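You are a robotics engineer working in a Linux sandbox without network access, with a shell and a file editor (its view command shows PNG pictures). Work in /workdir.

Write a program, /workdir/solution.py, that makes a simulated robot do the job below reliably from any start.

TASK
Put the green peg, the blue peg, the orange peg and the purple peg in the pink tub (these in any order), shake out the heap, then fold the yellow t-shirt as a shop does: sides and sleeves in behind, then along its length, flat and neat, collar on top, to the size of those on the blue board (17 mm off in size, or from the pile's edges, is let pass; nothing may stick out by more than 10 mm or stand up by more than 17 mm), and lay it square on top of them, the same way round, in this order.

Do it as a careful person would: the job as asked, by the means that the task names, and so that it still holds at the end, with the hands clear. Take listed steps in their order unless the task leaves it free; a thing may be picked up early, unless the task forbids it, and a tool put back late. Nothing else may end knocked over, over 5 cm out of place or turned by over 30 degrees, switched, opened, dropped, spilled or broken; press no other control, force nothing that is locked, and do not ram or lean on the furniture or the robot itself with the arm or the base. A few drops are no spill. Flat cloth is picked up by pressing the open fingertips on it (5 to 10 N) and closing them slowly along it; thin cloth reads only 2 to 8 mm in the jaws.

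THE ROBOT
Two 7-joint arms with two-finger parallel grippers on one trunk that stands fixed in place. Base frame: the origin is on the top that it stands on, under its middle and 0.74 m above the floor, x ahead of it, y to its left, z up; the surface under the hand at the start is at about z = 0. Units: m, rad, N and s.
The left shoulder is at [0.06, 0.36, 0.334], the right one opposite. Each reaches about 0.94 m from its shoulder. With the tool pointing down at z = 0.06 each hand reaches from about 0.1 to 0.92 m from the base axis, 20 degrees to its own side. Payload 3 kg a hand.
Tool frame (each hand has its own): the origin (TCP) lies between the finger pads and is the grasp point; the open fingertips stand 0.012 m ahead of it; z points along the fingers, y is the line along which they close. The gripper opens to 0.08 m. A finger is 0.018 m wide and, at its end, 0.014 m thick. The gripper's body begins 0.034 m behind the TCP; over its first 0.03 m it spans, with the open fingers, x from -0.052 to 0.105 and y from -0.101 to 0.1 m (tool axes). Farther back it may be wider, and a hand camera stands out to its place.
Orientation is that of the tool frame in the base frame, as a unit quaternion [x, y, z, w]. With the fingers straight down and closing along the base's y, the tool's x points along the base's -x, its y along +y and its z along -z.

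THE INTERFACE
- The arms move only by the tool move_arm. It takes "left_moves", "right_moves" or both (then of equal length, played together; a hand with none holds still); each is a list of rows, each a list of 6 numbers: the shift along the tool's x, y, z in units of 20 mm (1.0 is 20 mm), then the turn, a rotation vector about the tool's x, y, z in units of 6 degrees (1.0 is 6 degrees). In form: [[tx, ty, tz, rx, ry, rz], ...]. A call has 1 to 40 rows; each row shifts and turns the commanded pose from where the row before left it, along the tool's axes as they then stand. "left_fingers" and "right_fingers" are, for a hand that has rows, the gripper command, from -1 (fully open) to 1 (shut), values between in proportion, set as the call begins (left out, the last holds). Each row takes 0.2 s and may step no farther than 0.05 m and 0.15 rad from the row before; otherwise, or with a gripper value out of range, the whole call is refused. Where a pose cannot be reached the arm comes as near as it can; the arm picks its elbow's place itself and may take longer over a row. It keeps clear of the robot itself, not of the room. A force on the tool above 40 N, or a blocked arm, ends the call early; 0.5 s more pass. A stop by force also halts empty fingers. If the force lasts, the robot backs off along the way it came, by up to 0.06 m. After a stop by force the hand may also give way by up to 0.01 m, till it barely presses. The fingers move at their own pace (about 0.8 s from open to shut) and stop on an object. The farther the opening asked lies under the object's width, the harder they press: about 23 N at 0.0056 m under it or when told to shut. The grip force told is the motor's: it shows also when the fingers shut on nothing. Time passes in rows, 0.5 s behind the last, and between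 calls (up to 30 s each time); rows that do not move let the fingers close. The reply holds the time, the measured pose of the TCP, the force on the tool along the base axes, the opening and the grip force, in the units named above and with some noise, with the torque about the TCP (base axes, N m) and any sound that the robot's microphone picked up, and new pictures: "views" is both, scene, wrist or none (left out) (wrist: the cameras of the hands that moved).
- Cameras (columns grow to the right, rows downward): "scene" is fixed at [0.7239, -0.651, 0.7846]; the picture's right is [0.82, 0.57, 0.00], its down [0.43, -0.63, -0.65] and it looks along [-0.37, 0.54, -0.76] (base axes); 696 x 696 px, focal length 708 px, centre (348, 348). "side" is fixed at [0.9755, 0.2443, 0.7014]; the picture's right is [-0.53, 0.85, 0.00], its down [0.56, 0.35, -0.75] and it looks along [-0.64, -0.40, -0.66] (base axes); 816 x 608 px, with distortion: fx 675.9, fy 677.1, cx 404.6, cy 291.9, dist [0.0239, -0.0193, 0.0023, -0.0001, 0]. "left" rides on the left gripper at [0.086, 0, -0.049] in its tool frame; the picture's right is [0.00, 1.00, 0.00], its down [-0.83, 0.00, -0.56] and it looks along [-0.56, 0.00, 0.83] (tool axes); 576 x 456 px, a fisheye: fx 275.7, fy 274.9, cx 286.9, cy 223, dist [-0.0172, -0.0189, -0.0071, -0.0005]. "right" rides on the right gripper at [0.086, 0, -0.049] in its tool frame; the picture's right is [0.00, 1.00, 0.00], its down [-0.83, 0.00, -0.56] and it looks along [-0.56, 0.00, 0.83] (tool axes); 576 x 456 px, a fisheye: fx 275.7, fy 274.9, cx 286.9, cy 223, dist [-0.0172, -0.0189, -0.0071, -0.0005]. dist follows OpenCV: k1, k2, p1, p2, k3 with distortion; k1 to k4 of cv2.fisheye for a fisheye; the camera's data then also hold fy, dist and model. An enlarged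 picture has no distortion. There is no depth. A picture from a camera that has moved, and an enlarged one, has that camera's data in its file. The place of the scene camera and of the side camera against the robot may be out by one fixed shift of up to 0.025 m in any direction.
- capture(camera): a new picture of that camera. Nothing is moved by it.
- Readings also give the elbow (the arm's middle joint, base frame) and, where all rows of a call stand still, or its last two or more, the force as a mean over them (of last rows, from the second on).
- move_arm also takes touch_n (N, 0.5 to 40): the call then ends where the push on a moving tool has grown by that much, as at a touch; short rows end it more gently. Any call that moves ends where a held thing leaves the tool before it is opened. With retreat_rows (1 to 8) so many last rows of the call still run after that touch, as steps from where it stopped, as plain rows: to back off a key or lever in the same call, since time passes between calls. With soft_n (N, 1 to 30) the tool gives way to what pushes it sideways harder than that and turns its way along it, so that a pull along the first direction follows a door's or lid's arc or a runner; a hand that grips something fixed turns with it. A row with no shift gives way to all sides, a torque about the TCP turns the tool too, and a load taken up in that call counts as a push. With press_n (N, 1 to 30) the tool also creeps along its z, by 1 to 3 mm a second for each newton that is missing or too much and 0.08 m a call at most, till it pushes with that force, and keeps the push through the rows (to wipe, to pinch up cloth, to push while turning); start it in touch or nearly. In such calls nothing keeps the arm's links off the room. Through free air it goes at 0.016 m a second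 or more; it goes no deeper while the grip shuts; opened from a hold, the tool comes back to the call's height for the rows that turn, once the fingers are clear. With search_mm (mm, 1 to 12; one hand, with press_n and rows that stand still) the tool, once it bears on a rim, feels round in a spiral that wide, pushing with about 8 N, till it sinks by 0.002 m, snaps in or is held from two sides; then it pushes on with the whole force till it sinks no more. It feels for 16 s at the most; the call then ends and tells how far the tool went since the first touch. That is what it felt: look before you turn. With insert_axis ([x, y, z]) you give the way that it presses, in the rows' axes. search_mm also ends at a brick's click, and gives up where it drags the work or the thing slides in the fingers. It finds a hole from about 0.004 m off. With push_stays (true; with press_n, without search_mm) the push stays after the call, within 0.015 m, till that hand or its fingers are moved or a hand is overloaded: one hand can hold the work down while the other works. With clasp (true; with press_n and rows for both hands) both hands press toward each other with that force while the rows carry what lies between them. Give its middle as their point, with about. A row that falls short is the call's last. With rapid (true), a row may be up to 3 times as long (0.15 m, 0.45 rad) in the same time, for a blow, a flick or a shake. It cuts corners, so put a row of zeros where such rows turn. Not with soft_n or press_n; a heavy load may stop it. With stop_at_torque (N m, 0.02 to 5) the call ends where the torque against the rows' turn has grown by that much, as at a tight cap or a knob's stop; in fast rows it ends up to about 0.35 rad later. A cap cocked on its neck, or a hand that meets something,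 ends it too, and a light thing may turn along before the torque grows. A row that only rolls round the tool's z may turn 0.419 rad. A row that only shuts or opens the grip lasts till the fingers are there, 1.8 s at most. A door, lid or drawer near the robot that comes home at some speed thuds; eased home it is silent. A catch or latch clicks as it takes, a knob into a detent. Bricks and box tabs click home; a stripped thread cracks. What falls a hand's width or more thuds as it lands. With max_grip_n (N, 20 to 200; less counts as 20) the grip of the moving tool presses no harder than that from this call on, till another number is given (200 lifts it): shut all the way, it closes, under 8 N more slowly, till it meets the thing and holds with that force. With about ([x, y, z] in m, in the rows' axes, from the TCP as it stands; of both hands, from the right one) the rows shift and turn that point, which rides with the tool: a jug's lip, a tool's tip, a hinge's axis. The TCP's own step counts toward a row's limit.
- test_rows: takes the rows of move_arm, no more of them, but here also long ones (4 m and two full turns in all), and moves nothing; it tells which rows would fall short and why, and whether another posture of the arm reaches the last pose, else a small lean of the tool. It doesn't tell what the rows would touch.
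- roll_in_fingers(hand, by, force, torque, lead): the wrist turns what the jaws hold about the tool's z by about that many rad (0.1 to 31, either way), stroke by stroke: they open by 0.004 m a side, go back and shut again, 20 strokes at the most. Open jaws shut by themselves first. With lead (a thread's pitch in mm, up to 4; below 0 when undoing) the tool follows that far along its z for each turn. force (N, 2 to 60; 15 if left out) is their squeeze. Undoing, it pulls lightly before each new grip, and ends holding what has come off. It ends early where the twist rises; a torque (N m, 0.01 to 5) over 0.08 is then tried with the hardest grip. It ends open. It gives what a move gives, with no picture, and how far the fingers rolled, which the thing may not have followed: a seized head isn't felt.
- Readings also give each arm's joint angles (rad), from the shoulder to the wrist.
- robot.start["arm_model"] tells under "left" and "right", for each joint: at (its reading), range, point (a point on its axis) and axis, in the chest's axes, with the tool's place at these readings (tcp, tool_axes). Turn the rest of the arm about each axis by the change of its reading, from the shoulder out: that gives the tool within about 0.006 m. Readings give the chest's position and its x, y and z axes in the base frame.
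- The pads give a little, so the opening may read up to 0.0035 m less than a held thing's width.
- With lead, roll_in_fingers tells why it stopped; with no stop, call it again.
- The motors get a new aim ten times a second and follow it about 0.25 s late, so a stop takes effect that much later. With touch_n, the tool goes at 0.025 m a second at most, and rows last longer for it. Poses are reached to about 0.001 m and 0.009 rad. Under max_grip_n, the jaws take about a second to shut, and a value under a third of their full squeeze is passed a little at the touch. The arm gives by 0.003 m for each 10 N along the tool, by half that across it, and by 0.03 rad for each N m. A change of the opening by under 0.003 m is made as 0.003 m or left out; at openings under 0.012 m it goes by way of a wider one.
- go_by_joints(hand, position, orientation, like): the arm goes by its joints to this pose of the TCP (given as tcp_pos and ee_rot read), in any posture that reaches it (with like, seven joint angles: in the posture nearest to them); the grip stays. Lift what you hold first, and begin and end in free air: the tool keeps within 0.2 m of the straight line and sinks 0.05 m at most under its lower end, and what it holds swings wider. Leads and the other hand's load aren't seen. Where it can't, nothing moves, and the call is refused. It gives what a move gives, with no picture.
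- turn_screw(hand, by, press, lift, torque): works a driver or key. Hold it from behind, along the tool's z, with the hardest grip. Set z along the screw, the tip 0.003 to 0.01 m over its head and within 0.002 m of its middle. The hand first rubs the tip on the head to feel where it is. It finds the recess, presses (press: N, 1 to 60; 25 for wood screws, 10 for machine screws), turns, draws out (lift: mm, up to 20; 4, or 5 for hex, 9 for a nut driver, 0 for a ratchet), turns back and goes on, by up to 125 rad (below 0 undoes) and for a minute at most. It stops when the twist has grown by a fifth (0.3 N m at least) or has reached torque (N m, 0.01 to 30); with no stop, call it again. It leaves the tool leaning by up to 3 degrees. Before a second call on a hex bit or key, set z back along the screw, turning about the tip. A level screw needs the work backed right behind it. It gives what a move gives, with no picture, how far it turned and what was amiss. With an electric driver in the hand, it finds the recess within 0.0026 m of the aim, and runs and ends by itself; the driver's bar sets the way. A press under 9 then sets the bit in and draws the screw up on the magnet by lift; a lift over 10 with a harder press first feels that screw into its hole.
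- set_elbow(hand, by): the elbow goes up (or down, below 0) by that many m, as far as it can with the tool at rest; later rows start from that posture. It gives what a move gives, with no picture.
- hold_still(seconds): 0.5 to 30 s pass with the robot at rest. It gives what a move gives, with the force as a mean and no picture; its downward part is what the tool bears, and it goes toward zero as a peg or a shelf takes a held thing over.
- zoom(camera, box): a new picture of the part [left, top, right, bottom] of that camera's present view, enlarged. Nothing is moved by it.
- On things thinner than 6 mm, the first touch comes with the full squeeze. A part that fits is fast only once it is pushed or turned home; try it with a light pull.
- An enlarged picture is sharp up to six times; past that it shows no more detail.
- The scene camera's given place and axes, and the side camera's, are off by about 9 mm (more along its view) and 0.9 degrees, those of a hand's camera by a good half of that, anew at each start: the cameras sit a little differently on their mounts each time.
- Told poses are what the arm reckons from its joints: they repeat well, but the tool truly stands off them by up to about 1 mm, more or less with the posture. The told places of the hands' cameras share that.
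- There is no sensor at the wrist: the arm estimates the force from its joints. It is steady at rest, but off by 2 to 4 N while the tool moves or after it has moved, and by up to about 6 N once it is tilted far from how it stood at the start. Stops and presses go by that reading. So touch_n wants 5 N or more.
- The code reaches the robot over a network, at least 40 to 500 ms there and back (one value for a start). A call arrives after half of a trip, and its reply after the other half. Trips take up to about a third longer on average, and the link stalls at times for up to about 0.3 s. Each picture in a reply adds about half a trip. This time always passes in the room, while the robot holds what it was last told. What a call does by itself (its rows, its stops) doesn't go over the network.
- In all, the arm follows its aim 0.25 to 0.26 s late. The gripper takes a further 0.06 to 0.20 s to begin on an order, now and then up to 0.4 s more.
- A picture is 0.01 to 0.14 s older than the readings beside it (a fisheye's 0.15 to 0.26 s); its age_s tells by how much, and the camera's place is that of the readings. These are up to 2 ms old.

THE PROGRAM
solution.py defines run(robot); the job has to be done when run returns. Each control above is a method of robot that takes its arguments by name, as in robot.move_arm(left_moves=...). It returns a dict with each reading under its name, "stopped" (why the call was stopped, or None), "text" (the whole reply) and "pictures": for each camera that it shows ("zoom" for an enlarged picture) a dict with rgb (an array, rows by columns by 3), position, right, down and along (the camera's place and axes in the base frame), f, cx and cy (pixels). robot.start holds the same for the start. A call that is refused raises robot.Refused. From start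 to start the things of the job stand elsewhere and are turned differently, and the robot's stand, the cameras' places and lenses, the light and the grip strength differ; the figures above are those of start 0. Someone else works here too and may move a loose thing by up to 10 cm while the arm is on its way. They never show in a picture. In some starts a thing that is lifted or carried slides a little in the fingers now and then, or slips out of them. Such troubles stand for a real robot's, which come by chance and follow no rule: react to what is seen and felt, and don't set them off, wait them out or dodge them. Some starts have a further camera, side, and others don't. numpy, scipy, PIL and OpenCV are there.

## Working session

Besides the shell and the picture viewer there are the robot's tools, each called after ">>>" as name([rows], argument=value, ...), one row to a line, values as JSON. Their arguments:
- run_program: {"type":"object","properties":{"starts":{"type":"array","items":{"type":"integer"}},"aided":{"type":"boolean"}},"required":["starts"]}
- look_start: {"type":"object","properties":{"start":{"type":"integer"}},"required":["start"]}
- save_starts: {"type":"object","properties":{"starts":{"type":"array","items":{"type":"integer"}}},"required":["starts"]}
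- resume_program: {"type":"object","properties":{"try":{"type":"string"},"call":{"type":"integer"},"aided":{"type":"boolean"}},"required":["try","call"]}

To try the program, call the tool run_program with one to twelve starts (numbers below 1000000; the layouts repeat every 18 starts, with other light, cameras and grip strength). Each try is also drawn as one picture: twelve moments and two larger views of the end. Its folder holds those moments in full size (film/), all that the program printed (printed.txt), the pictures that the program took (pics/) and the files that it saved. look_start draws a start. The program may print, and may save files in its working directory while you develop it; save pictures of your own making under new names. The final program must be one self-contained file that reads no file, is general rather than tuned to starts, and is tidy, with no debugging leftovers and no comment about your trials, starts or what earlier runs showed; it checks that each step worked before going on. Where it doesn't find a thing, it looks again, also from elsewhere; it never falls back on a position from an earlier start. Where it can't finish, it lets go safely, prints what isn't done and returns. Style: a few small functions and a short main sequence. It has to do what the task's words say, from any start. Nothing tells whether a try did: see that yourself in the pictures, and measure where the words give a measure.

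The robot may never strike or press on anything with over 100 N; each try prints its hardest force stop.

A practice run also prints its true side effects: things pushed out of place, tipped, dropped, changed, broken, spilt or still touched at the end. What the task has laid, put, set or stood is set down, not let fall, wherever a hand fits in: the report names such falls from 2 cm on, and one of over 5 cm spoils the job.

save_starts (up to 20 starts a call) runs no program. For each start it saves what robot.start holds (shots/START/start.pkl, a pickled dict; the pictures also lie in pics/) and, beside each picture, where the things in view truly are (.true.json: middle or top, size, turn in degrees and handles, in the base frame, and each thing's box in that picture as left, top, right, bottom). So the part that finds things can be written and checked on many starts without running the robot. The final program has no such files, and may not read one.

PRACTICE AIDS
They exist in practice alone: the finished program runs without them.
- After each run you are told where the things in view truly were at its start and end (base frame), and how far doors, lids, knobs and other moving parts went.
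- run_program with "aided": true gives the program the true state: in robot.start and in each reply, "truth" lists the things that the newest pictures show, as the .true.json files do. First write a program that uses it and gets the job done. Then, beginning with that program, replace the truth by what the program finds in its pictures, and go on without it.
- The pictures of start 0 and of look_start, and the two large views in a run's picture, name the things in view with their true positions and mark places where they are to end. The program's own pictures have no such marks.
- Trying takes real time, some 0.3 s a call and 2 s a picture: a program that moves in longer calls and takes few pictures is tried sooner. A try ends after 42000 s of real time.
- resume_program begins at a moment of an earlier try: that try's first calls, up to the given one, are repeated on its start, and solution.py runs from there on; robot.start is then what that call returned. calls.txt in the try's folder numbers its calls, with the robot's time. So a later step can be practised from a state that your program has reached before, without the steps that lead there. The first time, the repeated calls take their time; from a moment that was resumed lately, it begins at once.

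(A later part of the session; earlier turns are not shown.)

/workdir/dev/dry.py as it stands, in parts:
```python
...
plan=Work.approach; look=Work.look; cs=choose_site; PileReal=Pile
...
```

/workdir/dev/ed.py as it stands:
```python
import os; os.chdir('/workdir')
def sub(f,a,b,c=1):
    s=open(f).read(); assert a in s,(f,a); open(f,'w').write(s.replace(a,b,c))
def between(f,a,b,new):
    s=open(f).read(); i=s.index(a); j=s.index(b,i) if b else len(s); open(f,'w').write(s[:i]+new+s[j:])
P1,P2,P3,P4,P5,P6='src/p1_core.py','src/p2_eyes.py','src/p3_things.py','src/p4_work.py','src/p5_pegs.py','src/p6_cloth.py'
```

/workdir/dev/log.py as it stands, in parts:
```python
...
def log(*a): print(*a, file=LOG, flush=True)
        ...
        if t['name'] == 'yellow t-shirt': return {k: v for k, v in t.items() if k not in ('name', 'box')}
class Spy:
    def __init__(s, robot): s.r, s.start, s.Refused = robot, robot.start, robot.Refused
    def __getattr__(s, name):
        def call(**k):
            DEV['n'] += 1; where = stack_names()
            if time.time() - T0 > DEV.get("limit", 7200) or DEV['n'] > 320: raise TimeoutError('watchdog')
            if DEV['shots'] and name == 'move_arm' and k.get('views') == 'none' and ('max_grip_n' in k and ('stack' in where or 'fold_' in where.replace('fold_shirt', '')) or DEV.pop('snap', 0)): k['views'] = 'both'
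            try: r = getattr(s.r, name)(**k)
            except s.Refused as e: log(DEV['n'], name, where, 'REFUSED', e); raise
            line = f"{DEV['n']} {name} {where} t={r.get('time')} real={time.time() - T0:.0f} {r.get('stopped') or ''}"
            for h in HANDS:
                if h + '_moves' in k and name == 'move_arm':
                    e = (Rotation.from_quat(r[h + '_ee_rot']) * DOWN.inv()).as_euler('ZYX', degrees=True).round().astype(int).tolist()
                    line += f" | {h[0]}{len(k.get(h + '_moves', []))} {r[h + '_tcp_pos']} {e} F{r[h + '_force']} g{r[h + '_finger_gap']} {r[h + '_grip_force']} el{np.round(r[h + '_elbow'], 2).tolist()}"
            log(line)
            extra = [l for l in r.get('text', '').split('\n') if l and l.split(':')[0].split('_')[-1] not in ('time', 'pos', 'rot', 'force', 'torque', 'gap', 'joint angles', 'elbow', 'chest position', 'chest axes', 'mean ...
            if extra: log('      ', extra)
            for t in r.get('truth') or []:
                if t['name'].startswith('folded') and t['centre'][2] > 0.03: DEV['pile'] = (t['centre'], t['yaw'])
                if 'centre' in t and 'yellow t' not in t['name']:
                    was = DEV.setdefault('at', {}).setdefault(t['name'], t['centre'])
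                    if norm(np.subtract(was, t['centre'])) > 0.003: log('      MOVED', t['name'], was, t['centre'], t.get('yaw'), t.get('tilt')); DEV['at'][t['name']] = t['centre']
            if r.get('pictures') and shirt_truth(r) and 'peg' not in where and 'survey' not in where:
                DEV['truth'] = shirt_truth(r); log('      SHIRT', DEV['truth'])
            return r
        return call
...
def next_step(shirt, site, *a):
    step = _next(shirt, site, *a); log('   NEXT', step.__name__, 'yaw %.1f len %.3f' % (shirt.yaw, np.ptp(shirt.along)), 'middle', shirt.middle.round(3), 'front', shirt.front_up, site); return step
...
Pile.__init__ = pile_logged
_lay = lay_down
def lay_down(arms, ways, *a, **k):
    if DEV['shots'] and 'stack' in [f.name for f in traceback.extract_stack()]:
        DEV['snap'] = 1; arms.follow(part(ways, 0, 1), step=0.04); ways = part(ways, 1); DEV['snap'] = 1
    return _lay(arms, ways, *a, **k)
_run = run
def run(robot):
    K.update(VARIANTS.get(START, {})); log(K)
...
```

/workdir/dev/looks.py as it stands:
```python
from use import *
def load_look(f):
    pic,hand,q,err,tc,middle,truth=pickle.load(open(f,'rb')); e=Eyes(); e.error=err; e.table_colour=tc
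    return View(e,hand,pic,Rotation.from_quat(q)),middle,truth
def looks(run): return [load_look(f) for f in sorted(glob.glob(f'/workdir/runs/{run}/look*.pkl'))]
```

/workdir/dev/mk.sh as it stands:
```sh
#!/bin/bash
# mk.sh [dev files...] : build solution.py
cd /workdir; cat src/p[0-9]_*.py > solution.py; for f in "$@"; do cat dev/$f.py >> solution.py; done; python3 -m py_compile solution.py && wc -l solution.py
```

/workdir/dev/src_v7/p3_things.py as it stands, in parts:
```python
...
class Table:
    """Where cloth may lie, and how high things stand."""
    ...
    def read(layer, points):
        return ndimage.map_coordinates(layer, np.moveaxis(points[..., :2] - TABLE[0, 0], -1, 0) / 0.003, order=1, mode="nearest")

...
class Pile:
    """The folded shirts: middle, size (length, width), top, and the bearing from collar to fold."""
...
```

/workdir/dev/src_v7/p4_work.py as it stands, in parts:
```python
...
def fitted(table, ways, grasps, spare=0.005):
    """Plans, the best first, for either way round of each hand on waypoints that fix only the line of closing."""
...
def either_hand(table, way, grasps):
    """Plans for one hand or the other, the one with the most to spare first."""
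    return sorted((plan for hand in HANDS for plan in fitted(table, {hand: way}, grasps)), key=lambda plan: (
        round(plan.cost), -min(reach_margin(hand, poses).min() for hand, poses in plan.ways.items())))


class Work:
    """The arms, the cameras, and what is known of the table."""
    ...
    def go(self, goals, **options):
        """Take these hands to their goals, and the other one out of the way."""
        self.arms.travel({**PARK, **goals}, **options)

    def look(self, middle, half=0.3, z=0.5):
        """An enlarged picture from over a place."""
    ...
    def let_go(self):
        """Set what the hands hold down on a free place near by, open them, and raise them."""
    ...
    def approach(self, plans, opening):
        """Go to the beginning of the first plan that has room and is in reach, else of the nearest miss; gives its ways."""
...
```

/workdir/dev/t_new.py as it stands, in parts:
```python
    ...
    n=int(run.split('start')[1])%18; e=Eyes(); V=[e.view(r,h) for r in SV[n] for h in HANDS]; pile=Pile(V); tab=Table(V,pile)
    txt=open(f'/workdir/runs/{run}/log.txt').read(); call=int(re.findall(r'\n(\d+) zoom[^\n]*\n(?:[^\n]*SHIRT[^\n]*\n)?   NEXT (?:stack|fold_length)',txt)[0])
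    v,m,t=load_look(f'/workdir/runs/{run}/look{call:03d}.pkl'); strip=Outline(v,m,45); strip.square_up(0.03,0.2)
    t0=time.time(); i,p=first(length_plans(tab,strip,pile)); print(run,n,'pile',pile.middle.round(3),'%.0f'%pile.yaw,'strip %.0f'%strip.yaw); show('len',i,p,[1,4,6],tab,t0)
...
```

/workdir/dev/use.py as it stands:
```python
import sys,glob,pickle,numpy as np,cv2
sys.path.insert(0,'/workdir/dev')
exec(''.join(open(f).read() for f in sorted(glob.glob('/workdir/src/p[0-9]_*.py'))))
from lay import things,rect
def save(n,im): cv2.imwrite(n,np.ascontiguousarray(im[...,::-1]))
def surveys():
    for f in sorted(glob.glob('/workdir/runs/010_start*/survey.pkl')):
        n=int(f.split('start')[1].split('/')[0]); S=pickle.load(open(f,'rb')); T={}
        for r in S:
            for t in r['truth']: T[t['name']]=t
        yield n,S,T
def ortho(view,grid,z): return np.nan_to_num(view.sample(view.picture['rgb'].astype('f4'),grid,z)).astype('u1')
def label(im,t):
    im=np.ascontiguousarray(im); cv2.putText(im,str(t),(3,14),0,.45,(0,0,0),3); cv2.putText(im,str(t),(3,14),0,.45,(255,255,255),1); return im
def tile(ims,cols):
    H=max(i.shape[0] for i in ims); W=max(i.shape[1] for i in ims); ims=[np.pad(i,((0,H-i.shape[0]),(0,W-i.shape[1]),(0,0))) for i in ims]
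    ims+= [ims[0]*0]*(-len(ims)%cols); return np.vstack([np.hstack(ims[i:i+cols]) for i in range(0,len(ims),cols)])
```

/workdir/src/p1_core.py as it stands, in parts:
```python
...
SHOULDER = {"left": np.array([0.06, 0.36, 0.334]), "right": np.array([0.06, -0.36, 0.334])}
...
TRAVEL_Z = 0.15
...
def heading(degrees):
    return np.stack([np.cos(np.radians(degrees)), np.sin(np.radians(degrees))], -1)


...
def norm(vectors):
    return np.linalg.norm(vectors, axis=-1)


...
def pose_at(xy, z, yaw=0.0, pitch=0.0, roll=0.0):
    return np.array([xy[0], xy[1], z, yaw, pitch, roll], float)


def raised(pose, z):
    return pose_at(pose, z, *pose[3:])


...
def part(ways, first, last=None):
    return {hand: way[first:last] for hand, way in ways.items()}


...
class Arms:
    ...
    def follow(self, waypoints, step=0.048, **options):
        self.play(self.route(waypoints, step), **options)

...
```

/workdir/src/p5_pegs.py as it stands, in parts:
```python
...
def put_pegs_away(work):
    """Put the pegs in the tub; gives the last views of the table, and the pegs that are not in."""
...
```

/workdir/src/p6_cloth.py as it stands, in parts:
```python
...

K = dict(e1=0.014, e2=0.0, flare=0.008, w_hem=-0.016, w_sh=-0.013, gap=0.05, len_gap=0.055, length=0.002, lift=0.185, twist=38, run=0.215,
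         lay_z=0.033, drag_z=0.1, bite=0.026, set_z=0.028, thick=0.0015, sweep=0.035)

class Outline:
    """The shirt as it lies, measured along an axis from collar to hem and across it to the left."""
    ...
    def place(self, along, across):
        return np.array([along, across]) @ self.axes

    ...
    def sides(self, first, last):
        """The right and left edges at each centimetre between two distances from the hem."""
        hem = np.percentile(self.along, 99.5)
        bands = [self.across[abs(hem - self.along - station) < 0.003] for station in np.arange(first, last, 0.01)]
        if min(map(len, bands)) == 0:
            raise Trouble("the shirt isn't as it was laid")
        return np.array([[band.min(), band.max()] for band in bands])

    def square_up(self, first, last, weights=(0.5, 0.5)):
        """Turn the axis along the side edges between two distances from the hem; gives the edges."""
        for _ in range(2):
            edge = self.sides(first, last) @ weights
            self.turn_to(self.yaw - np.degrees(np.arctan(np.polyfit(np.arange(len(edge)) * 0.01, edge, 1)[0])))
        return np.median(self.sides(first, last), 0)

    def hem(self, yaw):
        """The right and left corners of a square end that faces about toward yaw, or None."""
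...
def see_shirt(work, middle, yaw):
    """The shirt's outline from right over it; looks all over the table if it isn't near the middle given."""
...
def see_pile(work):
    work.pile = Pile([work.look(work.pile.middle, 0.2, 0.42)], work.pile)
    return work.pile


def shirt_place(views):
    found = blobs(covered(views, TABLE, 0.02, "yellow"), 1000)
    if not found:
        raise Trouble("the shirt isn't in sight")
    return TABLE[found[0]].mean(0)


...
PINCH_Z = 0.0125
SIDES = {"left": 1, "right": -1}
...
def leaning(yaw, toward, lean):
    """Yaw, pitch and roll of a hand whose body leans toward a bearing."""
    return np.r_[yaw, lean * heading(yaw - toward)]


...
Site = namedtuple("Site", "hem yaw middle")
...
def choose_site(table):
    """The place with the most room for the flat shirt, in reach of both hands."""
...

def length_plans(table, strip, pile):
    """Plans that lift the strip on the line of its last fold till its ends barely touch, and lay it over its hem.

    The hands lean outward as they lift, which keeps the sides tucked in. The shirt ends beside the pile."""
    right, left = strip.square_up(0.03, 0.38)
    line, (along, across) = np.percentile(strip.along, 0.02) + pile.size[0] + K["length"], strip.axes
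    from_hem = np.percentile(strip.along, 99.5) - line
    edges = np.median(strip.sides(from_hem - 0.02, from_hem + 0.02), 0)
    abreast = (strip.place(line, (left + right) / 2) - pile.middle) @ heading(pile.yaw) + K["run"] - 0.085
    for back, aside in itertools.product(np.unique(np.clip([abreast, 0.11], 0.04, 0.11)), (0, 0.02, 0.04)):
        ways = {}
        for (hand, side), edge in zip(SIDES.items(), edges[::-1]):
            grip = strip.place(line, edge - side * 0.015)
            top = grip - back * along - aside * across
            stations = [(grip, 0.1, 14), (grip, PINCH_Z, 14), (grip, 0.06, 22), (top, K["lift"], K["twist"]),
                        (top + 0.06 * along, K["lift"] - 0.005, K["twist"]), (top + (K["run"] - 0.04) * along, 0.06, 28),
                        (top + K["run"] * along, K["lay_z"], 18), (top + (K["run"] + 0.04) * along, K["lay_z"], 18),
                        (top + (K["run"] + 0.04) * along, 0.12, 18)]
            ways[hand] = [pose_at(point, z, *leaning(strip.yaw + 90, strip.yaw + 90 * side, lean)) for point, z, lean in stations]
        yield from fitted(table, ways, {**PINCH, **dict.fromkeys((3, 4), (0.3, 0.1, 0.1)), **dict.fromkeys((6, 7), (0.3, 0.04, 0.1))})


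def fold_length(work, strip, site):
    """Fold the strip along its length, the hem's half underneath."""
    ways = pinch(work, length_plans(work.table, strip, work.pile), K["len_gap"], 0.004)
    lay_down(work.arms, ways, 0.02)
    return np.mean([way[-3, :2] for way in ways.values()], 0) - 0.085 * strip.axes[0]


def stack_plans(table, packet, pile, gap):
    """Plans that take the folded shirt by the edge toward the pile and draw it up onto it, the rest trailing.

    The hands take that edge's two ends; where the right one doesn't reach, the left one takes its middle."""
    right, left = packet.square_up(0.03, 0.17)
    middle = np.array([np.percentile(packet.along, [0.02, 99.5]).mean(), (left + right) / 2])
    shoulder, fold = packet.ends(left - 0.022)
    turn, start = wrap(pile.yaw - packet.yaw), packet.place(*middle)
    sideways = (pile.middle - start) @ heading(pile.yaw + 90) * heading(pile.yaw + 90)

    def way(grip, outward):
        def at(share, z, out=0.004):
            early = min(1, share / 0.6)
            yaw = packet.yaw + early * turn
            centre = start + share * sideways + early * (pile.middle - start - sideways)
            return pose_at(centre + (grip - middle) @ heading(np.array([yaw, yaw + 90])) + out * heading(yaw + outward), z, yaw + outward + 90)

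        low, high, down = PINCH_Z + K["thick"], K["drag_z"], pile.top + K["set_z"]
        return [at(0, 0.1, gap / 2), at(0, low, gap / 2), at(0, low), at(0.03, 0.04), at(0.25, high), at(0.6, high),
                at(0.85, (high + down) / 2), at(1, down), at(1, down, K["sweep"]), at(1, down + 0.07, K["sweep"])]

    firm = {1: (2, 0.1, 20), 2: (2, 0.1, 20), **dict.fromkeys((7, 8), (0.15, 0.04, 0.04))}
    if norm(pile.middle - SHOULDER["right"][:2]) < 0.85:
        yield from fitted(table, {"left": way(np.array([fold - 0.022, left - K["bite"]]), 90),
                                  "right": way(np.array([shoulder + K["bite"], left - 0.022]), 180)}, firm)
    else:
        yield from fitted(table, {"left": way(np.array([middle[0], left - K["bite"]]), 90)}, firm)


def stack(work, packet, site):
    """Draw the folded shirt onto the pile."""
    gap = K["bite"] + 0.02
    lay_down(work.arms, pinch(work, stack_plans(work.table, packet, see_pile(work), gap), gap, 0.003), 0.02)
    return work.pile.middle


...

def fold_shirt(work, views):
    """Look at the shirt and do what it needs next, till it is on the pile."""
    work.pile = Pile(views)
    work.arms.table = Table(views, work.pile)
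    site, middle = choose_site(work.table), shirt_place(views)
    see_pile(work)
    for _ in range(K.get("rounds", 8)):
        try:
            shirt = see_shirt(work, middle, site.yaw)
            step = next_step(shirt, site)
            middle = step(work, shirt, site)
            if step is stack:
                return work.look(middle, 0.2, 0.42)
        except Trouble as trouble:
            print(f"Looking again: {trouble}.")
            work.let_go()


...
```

```bash
cd /workdir/dev; python3 - <<'E'
s=open('t_new.py').read()
a=s.index("call=int(re.findall"); b=s.index("\n",a)
s=s[:a]+"call=int(re.findall(r'\\n(\\d+) zoom',re.split('NEXT (?:stack|fold_length)',txt)[0])[-1])"+s[b:]
open('t_new.py','w').write(s)
E
(python3 t_new.py 021_start{216,218,220,225,229} > o1.txt 2>&1 & python3 t_new.py 020_start{198,219,202,207,209,211} > o2.txt 2>&1; wait); cat o1.txt o2.txt
```

```text
021_start216 0 pile [0.267 0.257] 44 strip 40
    len #1 lack 0.000 cost 1 t 4.1 apart 13/17 l[(-230,21,0),(-230,35,2),(-230,20,-3)] r[(130,-19,0),(130,-38,0),(130,-21,0)]
    packet (pile frame) [-0.017 -0.282] room 0.089
    stack #1 lack 0.000 cost 4 t 2.8 apart 2/15 l[(-140,-6,0),(-136,-11,-6),(-136,-20,-14)] r[(130,0,0),(134,-7,-1),(134,-15,-1)]
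021_start218 2 pile [0.23  0.209] 35 strip 44
    len #1 lack 0.000 cost 0 t 4.6 apart 1/18 l[(-46,-15,0),(-46,-38,0),(-46,-18,0)] r[(134,-15,0),(134,-38,0),(134,-18,0)]
    packet (pile frame) [ 0.027 -0.318] room 0.102
    stack #1 lack 0.000 cost 4 t 0.6 apart 2/17 l[(-136,-6,0),(-145,-12,-8),(-145,-22,-18)] r[(134,0,0),(125,-3,-1),(125,-8,-2)]
021_start220 4 pile [0.179 0.132] 30 strip 43
    len #1 lack 0.000 cost 0 t 5.5 apart 1/18 l[(-227,21,0),(-227,38,0),(-227,20,0)] r[(133,-20,0),(133,-38,0),(133,-22,0)]
    packet (pile frame) [ 0.109 -0.267] room 0.072
    stack #1 lack 0.000 cost 5 t 0.7 apart 2/16 l[(-137,-5,0),(-149,-20,-7),(-150,-20,-23)] r[(133,0,0),(119,4,9),(120,2,2)]
021_start225 9 pile [0.256 0.277] 47 strip 54
    len #1 lack 0.000 cost 1 t 3.1 Lreach 8/17 l[(-216,21,0),(-216,32,-6),(-216,20,0)] r[(144,-19,0),(144,-38,0),(144,-21,0)]
    packet (pile frame) [-0.028 -0.271] room 0.057
    stack #4 lack 0.005 cost 171 t 2.0 Lhead 5/24 l[(-126,0,0),(-136,-16,0),(-137,-15,-27)] r[(144,18,0),(138,-4,6),(131,-29,6)]
021_start229 13 pile [0.225 0.225] 70 strip 42
    len #1 lack 0.000 cost 1 t 1.8 apart 1/18 l[(-48,-9,0),(-48,-38,0),(-48,-18,0)] r[(132,-22,0),(132,-38,0),(132,-18,0)]
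    packet (pile frame) [-0.109 -0.302] room 0.091
    stack #4 lack 0.017 cost 817 t 1.7 Lbody 37/46 l[(42,30,0),(82,15,17),(28,45,26)] r[(132,-9,0),(167,8,-24),(168,12,-21)]
020_start198 0 pile [0.267 0.257] 44 strip 47
    len #1 lack 0.000 cost 0 t 2.6 apart 1/17 l[(-223,19,0),(-223,38,0),(-223,19,1)] r[(137,-18,0),(137,-38,0),(137,-18,0)]
    packet (pile frame) [-0.01 -0.28] room 0.084
    stack #4 lack 0.004 cost 91 t 3.1 Lhead 1/22 l[(-134,0,0),(-136,-13,1),(-137,-16,-19)] r[(-43,4,0),(-43,6,-2),(-57,42,18)]
020_start219 3 pile [0.163 0.153] 27 strip 49
    len #1 lack 0.000 cost 1 t 3.1 apart 1/19 l[(-221,20,0),(-221,38,0),(-221,18,0)] r[(-41,-6,0),(-41,38,0),(-42,7,-1)]
    packet (pile frame) [ 0.124 -0.297] room 0.079
    stack #1 lack 0.000 cost 6 t 1.3 Lreach 14/17 l[(-131,-6,0),(-152,-21,-8),(-153,-28,-23)] r[(139,0,0),(116,8,10),(117,1,4)]
020_start202 4 pile [0.179 0.132] 30 strip 44
    len #1 lack 0.000 cost 0 t 1.5 apart 1/18 l[(-226,22,0),(-226,38,0),(-226,21,0)] r[(134,-20,0),(134,-38,0),(134,-21,0)]
    packet (pile frame) [ 0.105 -0.266] room 0.070
    stack #1 lack 0.000 cost 5 t 4.7 apart 2/17 l[(-136,-5,0),(-149,-20,-7),(-150,-20,-23)] r[(134,0,0),(119,4,10),(120,2,2)]
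020_start207 9 pile [0.256 0.277] 47 strip 51
    len #1 lack 0.000 cost 0 t 4.6 apart 1/17 l[(-219,19,0),(-219,36,-1),(-219,18,0)] r[(141,-19,0),(141,-38,0),(141,-21,0)]
    packet (pile frame) [-0.033 -0.289] room 0.077
    stack #4 lack 0.004 cost 62 t 5.0 Lhead 1/19 l[(-129,0,0),(-135,-12,-1),(-133,-19,-22)] r[(141,-13,0),(135,-2,0),(129,-28,11)]
020_start209 11 pile [0.218 0.209] 70 strip 58
    len #1 lack 0.000 cost 0 t 0.7 apart 1/17 l[(-212,22,0),(-212,38,0),(-212,22,0)] r[(148,-20,0),(148,-38,0),(148,-20,0)]
    packet (pile frame) [-0.08  -0.263] room 0.059
    stack #4 lack 0.022 cost 1143 t 1.2 Lbody 36/44 l[(57,31,0),(83,12,25),(30,47,27)] r[(148,-11,0),(168,9,-22),(165,6,-19)]
020_start211 13 pile [0.225 0.225] 70 strip 48
    len #1 lack 0.000 cost 0 t 0.5 apart 1/17 l[(-222,17,0),(-222,38,0),(-222,18,0)] r[(138,-16,0),(138,-38,0),(138,-18,0)]
    packet (pile frame) [-0.1   -0.284] room 0.077
    stack #4 lack 0.017 cost 872 t 0.9 Lbody 49/58 l[(48,31,0),(81,16,19),(43,45,28)] r[(-42,7,0),(-14,-8,23),(-13,-5,15)]
```

```bash
cd /workdir; cat >> dev/ed.py <<'E'
def rep(f,a,b):
    s=open(f).read(); assert s.count(a)==1,(a,s.count(a)); open(f,'w').write(s.replace(a,b))
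def span(f,a,b,new):
    s=open(f).read(); i=s.index(a); j=s.index(b,i) if b else len(s); open(f,'w').write(s[:i]+new+s[j:])
E
PYTHONPATH=dev python3 - <<'E'
from ed import *
rep(P6,'''    for back, aside in itertools.product(np.unique(np.clip([abreast, 0.11], 0.04, 0.11)), (0, 0.02, 0.04)):
''','''    crowded = left + 0.125 - pile.middle @ across + abs(heading(pile.yaw - strip.yaw)[::-1]) @ pile.size / 2
    for aside, back in itertools.product(np.unique(np.clip([crowded, 0], 0, 0.045))[::-1], np.unique(np.clip([abreast, 0.11], 0.04, 0.11))):
''')
span(P6,'    if norm(pile.middle - SHOULDER["right"][:2]) < 0.85:','\n\ndef stack(','''    if norm(pile.middle - SHOULDER["right"][:2]) > 0.85:
        return fitted(table, {"left": way((middle[0], left - K["bite"]), 90)}, firm)
    plans = []
    for grip, outward in [((fold - 0.022, left - K["bite"]), 90), *(((fold - K["bite"], left - inset), 0) for inset in (0.04, 0.06, 0.08))][K["first"]:]:
        plans += fitted(table, {"left": way(grip, outward), "right": way((shoulder + K["bite"], left - 0.022), 180)}, firm)
        if min(plan.cost for plan in plans) < 25:
            break
    return sorted(plans, key=lambda plan: plan.cost)
''')
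rep(P6,'sweep=0.035)','sweep=0.035, first=0)')
E
cd dev; (python3 t_new.py 021_start{216,218,220,225,229} > o1.txt 2>&1 & python3 t_new.py 020_start{198,219,207,209,211} > o2.txt 2>&1; wait); cat o1.txt o2.txt;  python3 t_new.py 021_start{216,218} first=1
```

```text
021_start216 0 pile [0.267 0.257] 44 strip 40
    len #1 lack 0.000 cost 1 t 7.0 apart 1/17 l[(-230,21,0),(-230,39,0),(-230,21,-2)] r[(130,-19,0),(130,-38,0),(130,-20,0)]
    packet (pile frame) [-0.02  -0.315] room 0.092
    stack #1 lack 0.000 cost 4 t 3.4 apart 2/16 l[(-140,-6,0),(-136,-11,-5),(-136,-20,-14)] r[(130,0,0),(134,-7,-2),(134,-15,-1)]
021_start218 2 pile [0.23  0.209] 35 strip 44
    len #1 lack 0.000 cost 0 t 7.2 apart 1/18 l[(-46,-15,0),(-46,-38,0),(-46,-18,0)] r[(134,-15,0),(134,-38,0),(134,-18,0)]
    packet (pile frame) [ 0.028 -0.326] room 0.109
    stack #1 lack 0.000 cost 4 t 1.1 apart 2/17 l[(-136,-6,0),(-145,-11,-7),(-145,-23,-18)] r[(134,0,0),(125,-3,-1),(125,-8,-2)]
021_start220 4 pile [0.179 0.132] 30 strip 43
    len #1 lack 0.000 cost 4 t 1.2 Rhead 1/18 l[(-227,38,0),(-227,38,0),(-227,33,-1)] r[(-47,38,0),(-47,39,0),(-47,42,0)]
    packet (pile frame) [ 0.119 -0.31 ] room 0.086
    stack #1 lack 0.000 cost 4 t 1.5 apart 2/17 l[(-137,-5,0),(-148,-17,-11),(-150,-20,-23)] r[(133,0,0),(120,8,8),(120,5,4)]
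021_start225 9 pile [0.256 0.277] 47 strip 54
    len #1 lack 0.000 cost 0 t 3.2 apart 1/17 l[(-216,20,0),(-216,38,0),(-216,19,0)] r[(144,-20,0),(144,-38,0),(144,-22,0)]
    packet (pile frame) [-0.022 -0.315] room 0.061
    stack #1 lack 0.000 cost 6 t 3.5 apart 2/16 l[(-126,-5,0),(-133,-11,-9),(-133,-21,-19)] r[(144,0,0),(137,-11,0),(134,-30,-2)]
021_start229 13 pile [0.225 0.225] 70 strip 42
    len #1 lack 0.000 cost 3 t 0.9 Lhead 1/18 l[(-48,-9,0),(-48,-38,0),(-48,-31,0)] r[(132,-22,0),(132,-38,0),(132,0,1)]
    packet (pile frame) [-0.127 -0.335] room 0.084
    stack #1 lack 0.000 cost 15 t 9.6 apart 2/20 l[(-48,16,0),(-15,7,-7),(-19,38,-3)] r[(132,16,0),(164,16,-14),(160,5,-5)]
020_start198 0 pile [0.267 0.257] 44 strip 47
    len #1 lack 0.000 cost 0 t 7.0 apart 1/17 l[(-223,18,0),(-223,38,0),(-223,18,-1)] r[(137,-19,0),(137,-38,0),(137,-20,0)]
    packet (pile frame) [-0.008 -0.319] room 0.088
    stack #1 lack 0.000 cost 3 t 2.8 apart 2/16 l[(-133,-5,0),(-136,-10,-5),(-136,-20,-14)] r[(137,0,0),(134,-6,-1),(134,-15,-1)]
020_start219 3 pile [0.163 0.153] 27 strip 49
    len #5 lack 0.000 cost 1 t 7.6 apart 1/19 l[(-221,20,0),(-221,38,0),(-221,18,0)] r[(-41,-6,0),(-41,38,0),(-42,7,-1)]
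    packet (pile frame) [ 0.124 -0.297] room 0.079
    stack #1 lack 0.000 cost 6 t 3.3 Lreach 14/17 l[(-131,-6,0),(-152,-21,-8),(-153,-28,-23)] r[(139,0,0),(116,8,10),(117,1,4)]
020_start207 9 pile [0.256 0.277] 47 strip 51
    len #1 lack 0.000 cost 0 t 1.3 Lhead 1/18 l[(-39,-8,0),(-39,-38,0),(-39,-18,0)] r[(141,-21,0),(141,-38,0),(141,-17,0)]
    packet (pile frame) [-0.03  -0.327] room 0.074
    stack #1 lack 0.000 cost 7 t 2.9 Rbody 14/18 l[(-129,-6,0),(-133,-11,-7),(-134,-17,-24)] r[(141,0,0),(135,-5,-1),(134,-30,0)]
020_start209 11 pile [0.218 0.209] 70 strip 58
    len #1 lack 0.000 cost 0 t 1.5 apart 1/17 l[(-212,22,0),(-212,38,0),(-212,22,0)] r[(148,-20,0),(148,-38,0),(148,-20,0)]
    packet (pile frame) [-0.09  -0.307] room 0.074
    stack #1 lack 0.000 cost 15 t 3.1 apart 2/16 l[(-32,17,0),(-18,25,-9),(-19,39,-5)] r[(148,16,0),(162,8,-8),(161,3,-3)]
020_start211 13 pile [0.225 0.225] 70 strip 48
    len #1 lack 0.000 cost 3 t 3.5 apart 1/17 l[(-222,34,0),(-222,38,0),(-222,27,-2)] r[(-42,34,0),(-42,39,0),(-42,42,0)]
    packet (pile frame) [-0.117 -0.326] room 0.093
    stack #1 lack 0.000 cost 15 t 6.0 apart 3/21 l[(-42,16,0),(-15,6,-8),(-19,38,-4)] r[(138,16,0),(164,16,-13),(160,5,-4)]
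021_start216 0 pile [0.267 0.257] 44 strip 40
    len #1 lack 0.000 cost 1 t 1.3 apart 1/17 l[(-230,21,0),(-230,39,0),(-230,21,-2)] r[(130,-19,0),(130,-38,0),(130,-20,0)]
    packet (pile frame) [-0.02  -0.315] room 0.092
    stack #1 lack 0.000 cost 14 t 0.6 apart 2/16 l[(-50,17,0),(-44,17,-14),(-45,15,-22)] r[(130,16,0),(136,4,-13),(135,-14,-19)]
021_start218 2 pile [0.23  0.209] 35 strip 44
    len #1 lack 0.000 cost 0 t 0.8 apart 1/18 l[(-46,-15,0),(-46,-38,0),(-46,-18,0)] r[(134,-15,0),(134,-38,0),(134,-18,0)]
    packet (pile frame) [ 0.028 -0.326] room 0.109
    stack #1 lack 0.000 cost 13 t 0.3 apart 2/17 l[(-46,17,0),(-52,19,-7),(-53,18,-14)] r[(134,16,0),(127,10,-11),(127,-3,-18)]
```

```bash
cd /workdir; PYTHONPATH=dev python3 - <<'E'
from ed import *
span(P6,'def length_plans(','def fold_length(','''def length_plans(table, strip, pile):
    """Plans that lift the strip on the line of its last fold till its ends barely touch, and lay it over its hem.

    The hands lean outward as they lift, which keeps the sides tucked in. The shirt ends beside the pile, a hand away."""
    right, left = strip.square_up(0.03, 0.38)
    line, (along, across) = np.percentile(strip.along, 0.02) + pile.size[0] + K["length"], strip.axes
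    from_hem = np.percentile(strip.along, 99.5) - line
    edges = np.median(strip.sides(from_hem - 0.02, from_hem + 0.02), 0)
    run = 0.21 + 1.6 * (0.2 - K["lift"])
    abreast = (strip.place(line, (left + right) / 2) - pile.middle) @ heading(pile.yaw) + run - 0.085
    crowded = np.clip(left + 0.125 - pile.middle @ across + abs(heading(pile.yaw - strip.yaw)[::-1]) @ pile.size / 2, 0, 0.04)
    firm = {1: (2, 0.1, 20), **dict.fromkeys((3, 4), (0.3, 0.1, 0.1)), **dict.fromkeys((6, 7), (0.3, 0.04, 0.1))}
    plans = []
    for aside, back in itertools.product(np.unique([0, crowded / 2, crowded])[::-1], np.unique(np.clip([abreast, 0.11], 0.04, 0.11))):
        ways = {}
        for (hand, side), edge in zip(SIDES.items(), edges[::-1]):
            grip = strip.place(line, edge - side * 0.015)
            top = grip - back * along - aside * across
            stations = [(grip, 0.1, 17), (grip, PINCH_Z, 17), (grip, 0.06, 24), (top, K["lift"], K["twist"]),
                        *((top + ahead * along, z, lean) for ahead, z, lean in (
                            (run - 0.16, K["lift"] - 0.005, K["twist"]), (run - 0.04, 0.06, 28), (run, K["lay_z"], 18),
                            (run + 0.04, K["lay_z"], 18), (run + 0.04, 0.12, 18)))]
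            ways[hand] = [pose_at(point, z, *leaning(strip.yaw + 90, strip.yaw + 90 * side, lean)) for point, z, lean in stations]
        plans += [plan._replace(cost=plan.cost + 100 * (crowded - aside)) for plan in fitted(table, ways, firm)]
        if min(plan.cost for plan in plans) < 2 + 100 * (crowded - aside):
            break
    return sorted(plans, key=lambda plan: plan.cost)


''')
rep(P6,' run=0.215,','')
span(P6,'def fold_shirt(',None,'''def faults(work):
    """What is amiss with the shirt as it lies on the pile."""
    pile = work.pile
    shirt = Outline(work.look(pile.middle, 0.2, 0.42), pile.middle, pile.yaw, pile.top + 0.016)
    edges = np.percentile([shirt.along, shirt.across], [0.02, 99.98], 1) - shirt.axes @ pile.middle
    size, off = abs(edges[1] - edges[0] - pile.size).max(), abs(edges - np.outer([-0.5, 0.5], pile.size)).max()
    return [text for text, amiss in ((f"the shirt is {1000 * size:.0f} mm off the size of the others", size > 0.017),
                                     (f"the shirt lies {1000 * off:.0f} mm off the pile's edges", off > 0.017),
                                     ("the shirt's front isn't on top", not shirt.front_up)) if amiss]


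def fold_shirt(work, views):
    """Look at the shirt and do what it needs next, till it is on the pile; gives what is amiss."""
    work.pile = Pile(views)
    work.arms.table = Table(views, work.pile)
    site, middle = choose_site(work.table), shirt_place(views)
    see_pile(work)
    for _ in range(K.get("rounds", 12)):
        try:
            shirt = see_shirt(work, middle, site.yaw)
            step = next_step(shirt, site)
            middle = step(work, shirt, site)
            if step is stack:
                return faults(work)
        except Trouble as trouble:
            print(f"Looking again: {trouble}.")
            work.let_go()
    return ["the shirt isn't folded and on the pile"]


def run(robot):
    work, undone = Work(robot), []
    try:
        views, left_out = put_pegs_away(work)
        undone += [f"the {colour} peg isn't in the tub" for colour in left_out]
        undone += fold_shirt(work, views)
    except (Trouble, robot.Refused) as trouble:
        undone.append(f"the job was broken off: {trouble}")
        work.let_go()
    with suppress(Trouble):
        work.go({})
    print("Not done: " + "; ".join(undone) + "." if undone else "Done.")
''')
s=open('dev/log.py').read(); a=s.index('_lay = lay_down'); b=s.index('_run = run')
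s=s[:a]+'''_lay = lay_down
def lay_down(arms, ways, *a, **k):
    names = [f.name for f in traceback.extract_stack()]
    if DEV['shots'] and ('stack' in names or 'fold_length' in names):
        DEV['snap'] = 1; arms.follow(part(ways, 0, 3), step=0.04); ways = part(ways, 3); DEV['snap'] = 1
    return _lay(arms, ways, *a, **k)
'''+s[b:]
s=s.replace("'stack' in where or 'fold_' in where.replace('fold_shirt', '')","'stack' in names_now() or 'fold_length' in names_now()").replace("class Spy:","def names_now(): return [f.name for f in traceback.extract_stack()]\nclass Spy:")
open('dev/log.py','w').write(s)
E
cat > dev/x8.py <<'E'
VARIANTS = {234: dict(), 236: dict(lift=0.165, drag_z=0.13), 238: dict(twist=27, set_z=0.022), 243: dict(lift=0.205, twist=45, first=1),
            247: dict(lift=0.175), 237: dict(lift=0.15, twist=32, drag_z=0.09)}
def MAIN(robot):
    work = Work(robot); views, left_out = put_pegs_away(work); log('LEFT OUT', left_out)
    K['rounds'] = 8; f = fold_shirt(work, views); print(f); log(f)
    if 'folded and' in ''.join(f) or time.time() - T0 > 6300: return
    pile = work.pile; ax = heading(np.array([pile.yaw, pile.yaw + 90])); z = pile.top + 0.012 + 0.009
    way = [pose_at(pile.middle + np.array([u, v]) @ ax, h, pile.yaw) for u, v in ((0.095, -0.02), (0.06, -0.02)) for h in (0.125, z, z, 0.125)]
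    plans = either_hand(work.table, way, {1: (2, 0.3, 2), 5: (2, 0.3, 2)})
    ways = work.approach(plans, 0.07); DEV['snap'] = 1
    work.arms.follow({h: [*w[1:], raised(w[-1], 0.16), raised(w[-1], 0.16)] for h, w in ways.items()}, step=0.03)
E
sed -i 's/DEV.get("limit", 7200)/DEV.get("limit", 7800)/' dev/log.py
dev/mk.sh log x8; cd dev; (python3 t_new.py 021_start{216,220,229} 020_start{219,211} > o1.txt 2>&1 & timeout 500 python3 dry.py 3 0 11 > o2.txt 2>&1; wait); cat o1.txt o2.txt; python3 - <<'E'
from looks import *
for s in (216,218,229):
    v,m,t=looks(f'021_start{s}')[-1]; import re
    txt=open(f'/workdir/runs/021_start{s}/log.txt').read(); q=re.findall(r'PILE \[(.*?)\] \[(.*?)\] (\S+)',txt)[-1]
    class W: pass
    w=W(); w.pile=W(); w.pile.middle=np.array(q[0].split(),float); w.pile.size=np.array(q[1].split(),float); w.pile.yaw=float(q[2]); w.pile.top=.052; w.look=lambda *a:v
    print(faults(w))
    o=Outline(v,m,w.pile.yaw,0.068); print(next_step(o,Site(None,w.pile.yaw,None)).__name__, o.hem(w.pile.yaw), np.ptp(o.along))
E
```

```text
1319 solution.py
021_start216 0 pile [0.267 0.257] 44 strip 40
    len #1 lack 0.000 cost 2 t 2.0 apart 15/18 l[(-230,21,0),(-230,39,0),(-230,21,-3)] r[(130,-19,0),(130,-38,0),(130,-20,0)]
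    packet (pile frame) [-0.002 -0.316] room 0.075
    stack #1 lack 0.000 cost 3 t 0.6 apart 2/16 l[(-140,-5,0),(-136,-10,-6),(-136,-19,-15)] r[(130,0,0),(134,-7,-1),(134,-15,-1)]
021_start220 4 pile [0.179 0.132] 30 strip 43
    len #1 lack 0.000 cost 4 t 15.2 apart 14/18 l[(-227,21,0),(-227,38,0),(-227,30,-2)] r[(133,-19,0),(133,-38,0),(132,-15,4)]
    packet (pile frame) [ 0.132 -0.282] room 0.066
    stack #1 lack 0.000 cost 5 t 29.9 apart 2/17 l[(-137,-5,0),(-149,-19,-11),(-150,-19,-24)] r[(133,0,0),(119,4,9),(120,3,3)]
021_start229 13 pile [0.225 0.225] 70 strip 42
    len #1 lack 0.000 cost 3 t 35.0 apart 1/18 l[(-48,-9,0),(-48,-38,0),(-48,-31,0)] r[(132,-22,0),(132,-38,0),(132,0,1)]
    packet (pile frame) [-0.11  -0.344] room 0.078
    stack #1 lack 0.000 cost 15 t 12.8 apart 3/21 l[(-48,16,0),(-13,5,-7),(-19,38,-5)] r[(132,16,0),(164,14,-14),(160,4,-4)]
020_start219 3 pile [0.163 0.153] 27 strip 49
    len #1 lack 0.000 cost 6 t 25.8 Rhead 1/19 l[(-221,20,0),(-221,38,0),(-221,19,0)] r[(-41,-6,0),(-41,38,0),(-41,0,0)]
    packet (pile frame) [ 0.149 -0.308] room 0.059
    stack #1 lack 0.000 cost 6 t 2.8 apart 2/17 l[(-131,-6,0),(-153,-24,-6),(-153,-27,-24)] r[(139,0,0),(116,0,12),(117,-1,4)]
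020_start211 13 pile [0.225 0.225] 70 strip 48
    len #1 lack 0.000 cost 2 t 5.7 Lreach 13/17 l[(-222,17,0),(-222,38,0),(-222,18,0)] r[(138,-17,0),(138,-38,0),(138,-18,0)]
    packet (pile frame) [-0.09 -0.31] room 0.075
    stack #1 lack 0.000 cost 15 t 4.9 apart 2/18 l[(-42,16,0),(-16,9,-7),(-19,38,-3)] r[(138,17,0),(164,16,-12),(160,6,-5)]
0 
   fold_length #1 lack 0.000 cost 0 t 9.6 {'l': [(-40, -17, 0), (-40, -38, 0), (-40, -18, 0)], 'r': [(140, -17, 0), (140, -38, 0), (140, -18, 0)]}
   stack #1 lack 0.000 cost 4 t 20.8 {'l': [(-130, -6, 0), (-133, -10, -2), (-136, -19, -15)], 'r': [(140, 0, 0), (137, -2, -2), (134, -15, -1)]}
Looking again: the shirt isn't in sight.
   calls 53 time 181
3 
   fold_length #1 lack 0.000 cost 4 t 14.0 {'l': [(-45, -6, 0), (-45, -38, 0), (-45, -18, 0)], 'r': [(-45, 40, 0), (-45, 38, 0), (-45, 18, 0)]}
   stack #1 lack 0.000 cost 6 t 3.8 {'l': [(-135, -6, 0), (-142, -15, -1), (-153, -27, -24)], 'r': [(135, 0, 0), (128, 0, -1), (117, -1, 4)]}
   !! 52 ['look', 'go', 'travel'] right (np.float64(-0.007), 'body', 10, [0.1, 0.19, 0.22, 90.96, 7.95, 1.69])
Looking again: the shirt isn't in sight.
   calls 53 time 178
11 
   fold_length #1 lack 0.000 cost 2 t 4.0 {'l': [(-220, 17, 0), (-220, 38, 0), (-220, 18, -2)], 'r': [(140, -18, 0), (140, -38, 0), (140, -18, 0)]}
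   stack #1 lack 0.000 cost 15 t 3.9 {'l': [(-40, 16, 0), (-29, 16, -5), (-19, 38, -6)], 'r': [(140, 16, 0), (151, 18, -7), (160, 4, -3)]}
Looking again: the shirt isn't in sight.
   calls 53 time 182
['the shirt is 32 mm off the size of the others', "the shirt lies 21 mm off the pile's edges"]
stack (array([0.41093977, 0.29270202]), array([0.28361617, 0.40072378])) 0.23091790943311113
['the shirt is 34 mm off the size of the others', "the shirt lies 24 mm off the pile's edges"]
stack (array([0.37087765, 0.21158559]), array([0.25857479, 0.33812438])) 0.2390734482762784
['the shirt is 44 mm off the size of the others', "the shirt lies 34 mm off the pile's edges"]
stack (array([0.3483409 , 0.32294473]), array([0.18802923, 0.36824561])) 0.22596643816047743
```

```bash
cd /workdir; PYTHONPATH=dev python3 - <<'E'
from ed import *
rep(P6,'at(1, down + 0.07, K["sweep"])]','at(0.75, TRAVEL_Z, K["sweep"])]')
E
dev/mk.sh log x8; cd dev; OMP_NUM_THREADS=1 timeout 300 python3 dry.py 3 9; cd ..
```

```text
1319 solution.py
3 
   fold_length #1 lack 0.000 cost 4 t 4.6 {'l': [(-45, -6, 0), (-45, -38, 0), (-45, -18, 0)], 'r': [(-45, 40, 0), (-45, 38, 0), (-45, 18, 0)]}
   stack #1 lack 0.000 cost 6 t 1.0 {'l': [(-135, -6, 0), (-142, -14, -1), (-153, -28, -23)], 'r': [(135, 0, 0), (127, 1, -1), (117, 2, 5)]}
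Looking again: the shirt isn't in sight.
   calls 53 time 177
9 
   fold_length #1 lack 0.000 cost 0 t 1.1 {'l': [(-40, -17, 0), (-40, -38, 0), (-40, -18, 0)], 'r': [(-40, 18, 0), (-40, 38, 0), (-40, 18, 0)]}
   stack #1 lack 0.000 cost 6 t 1.6 {'l': [(-130, -5, 0), (-131, -10, 0), (-133, -20, -21)], 'r': [(140, 0, 0), (139, 1, -1), (135, -30, 0)]}
Looking again: the shirt isn't in sight.
   calls 53 time 179
```

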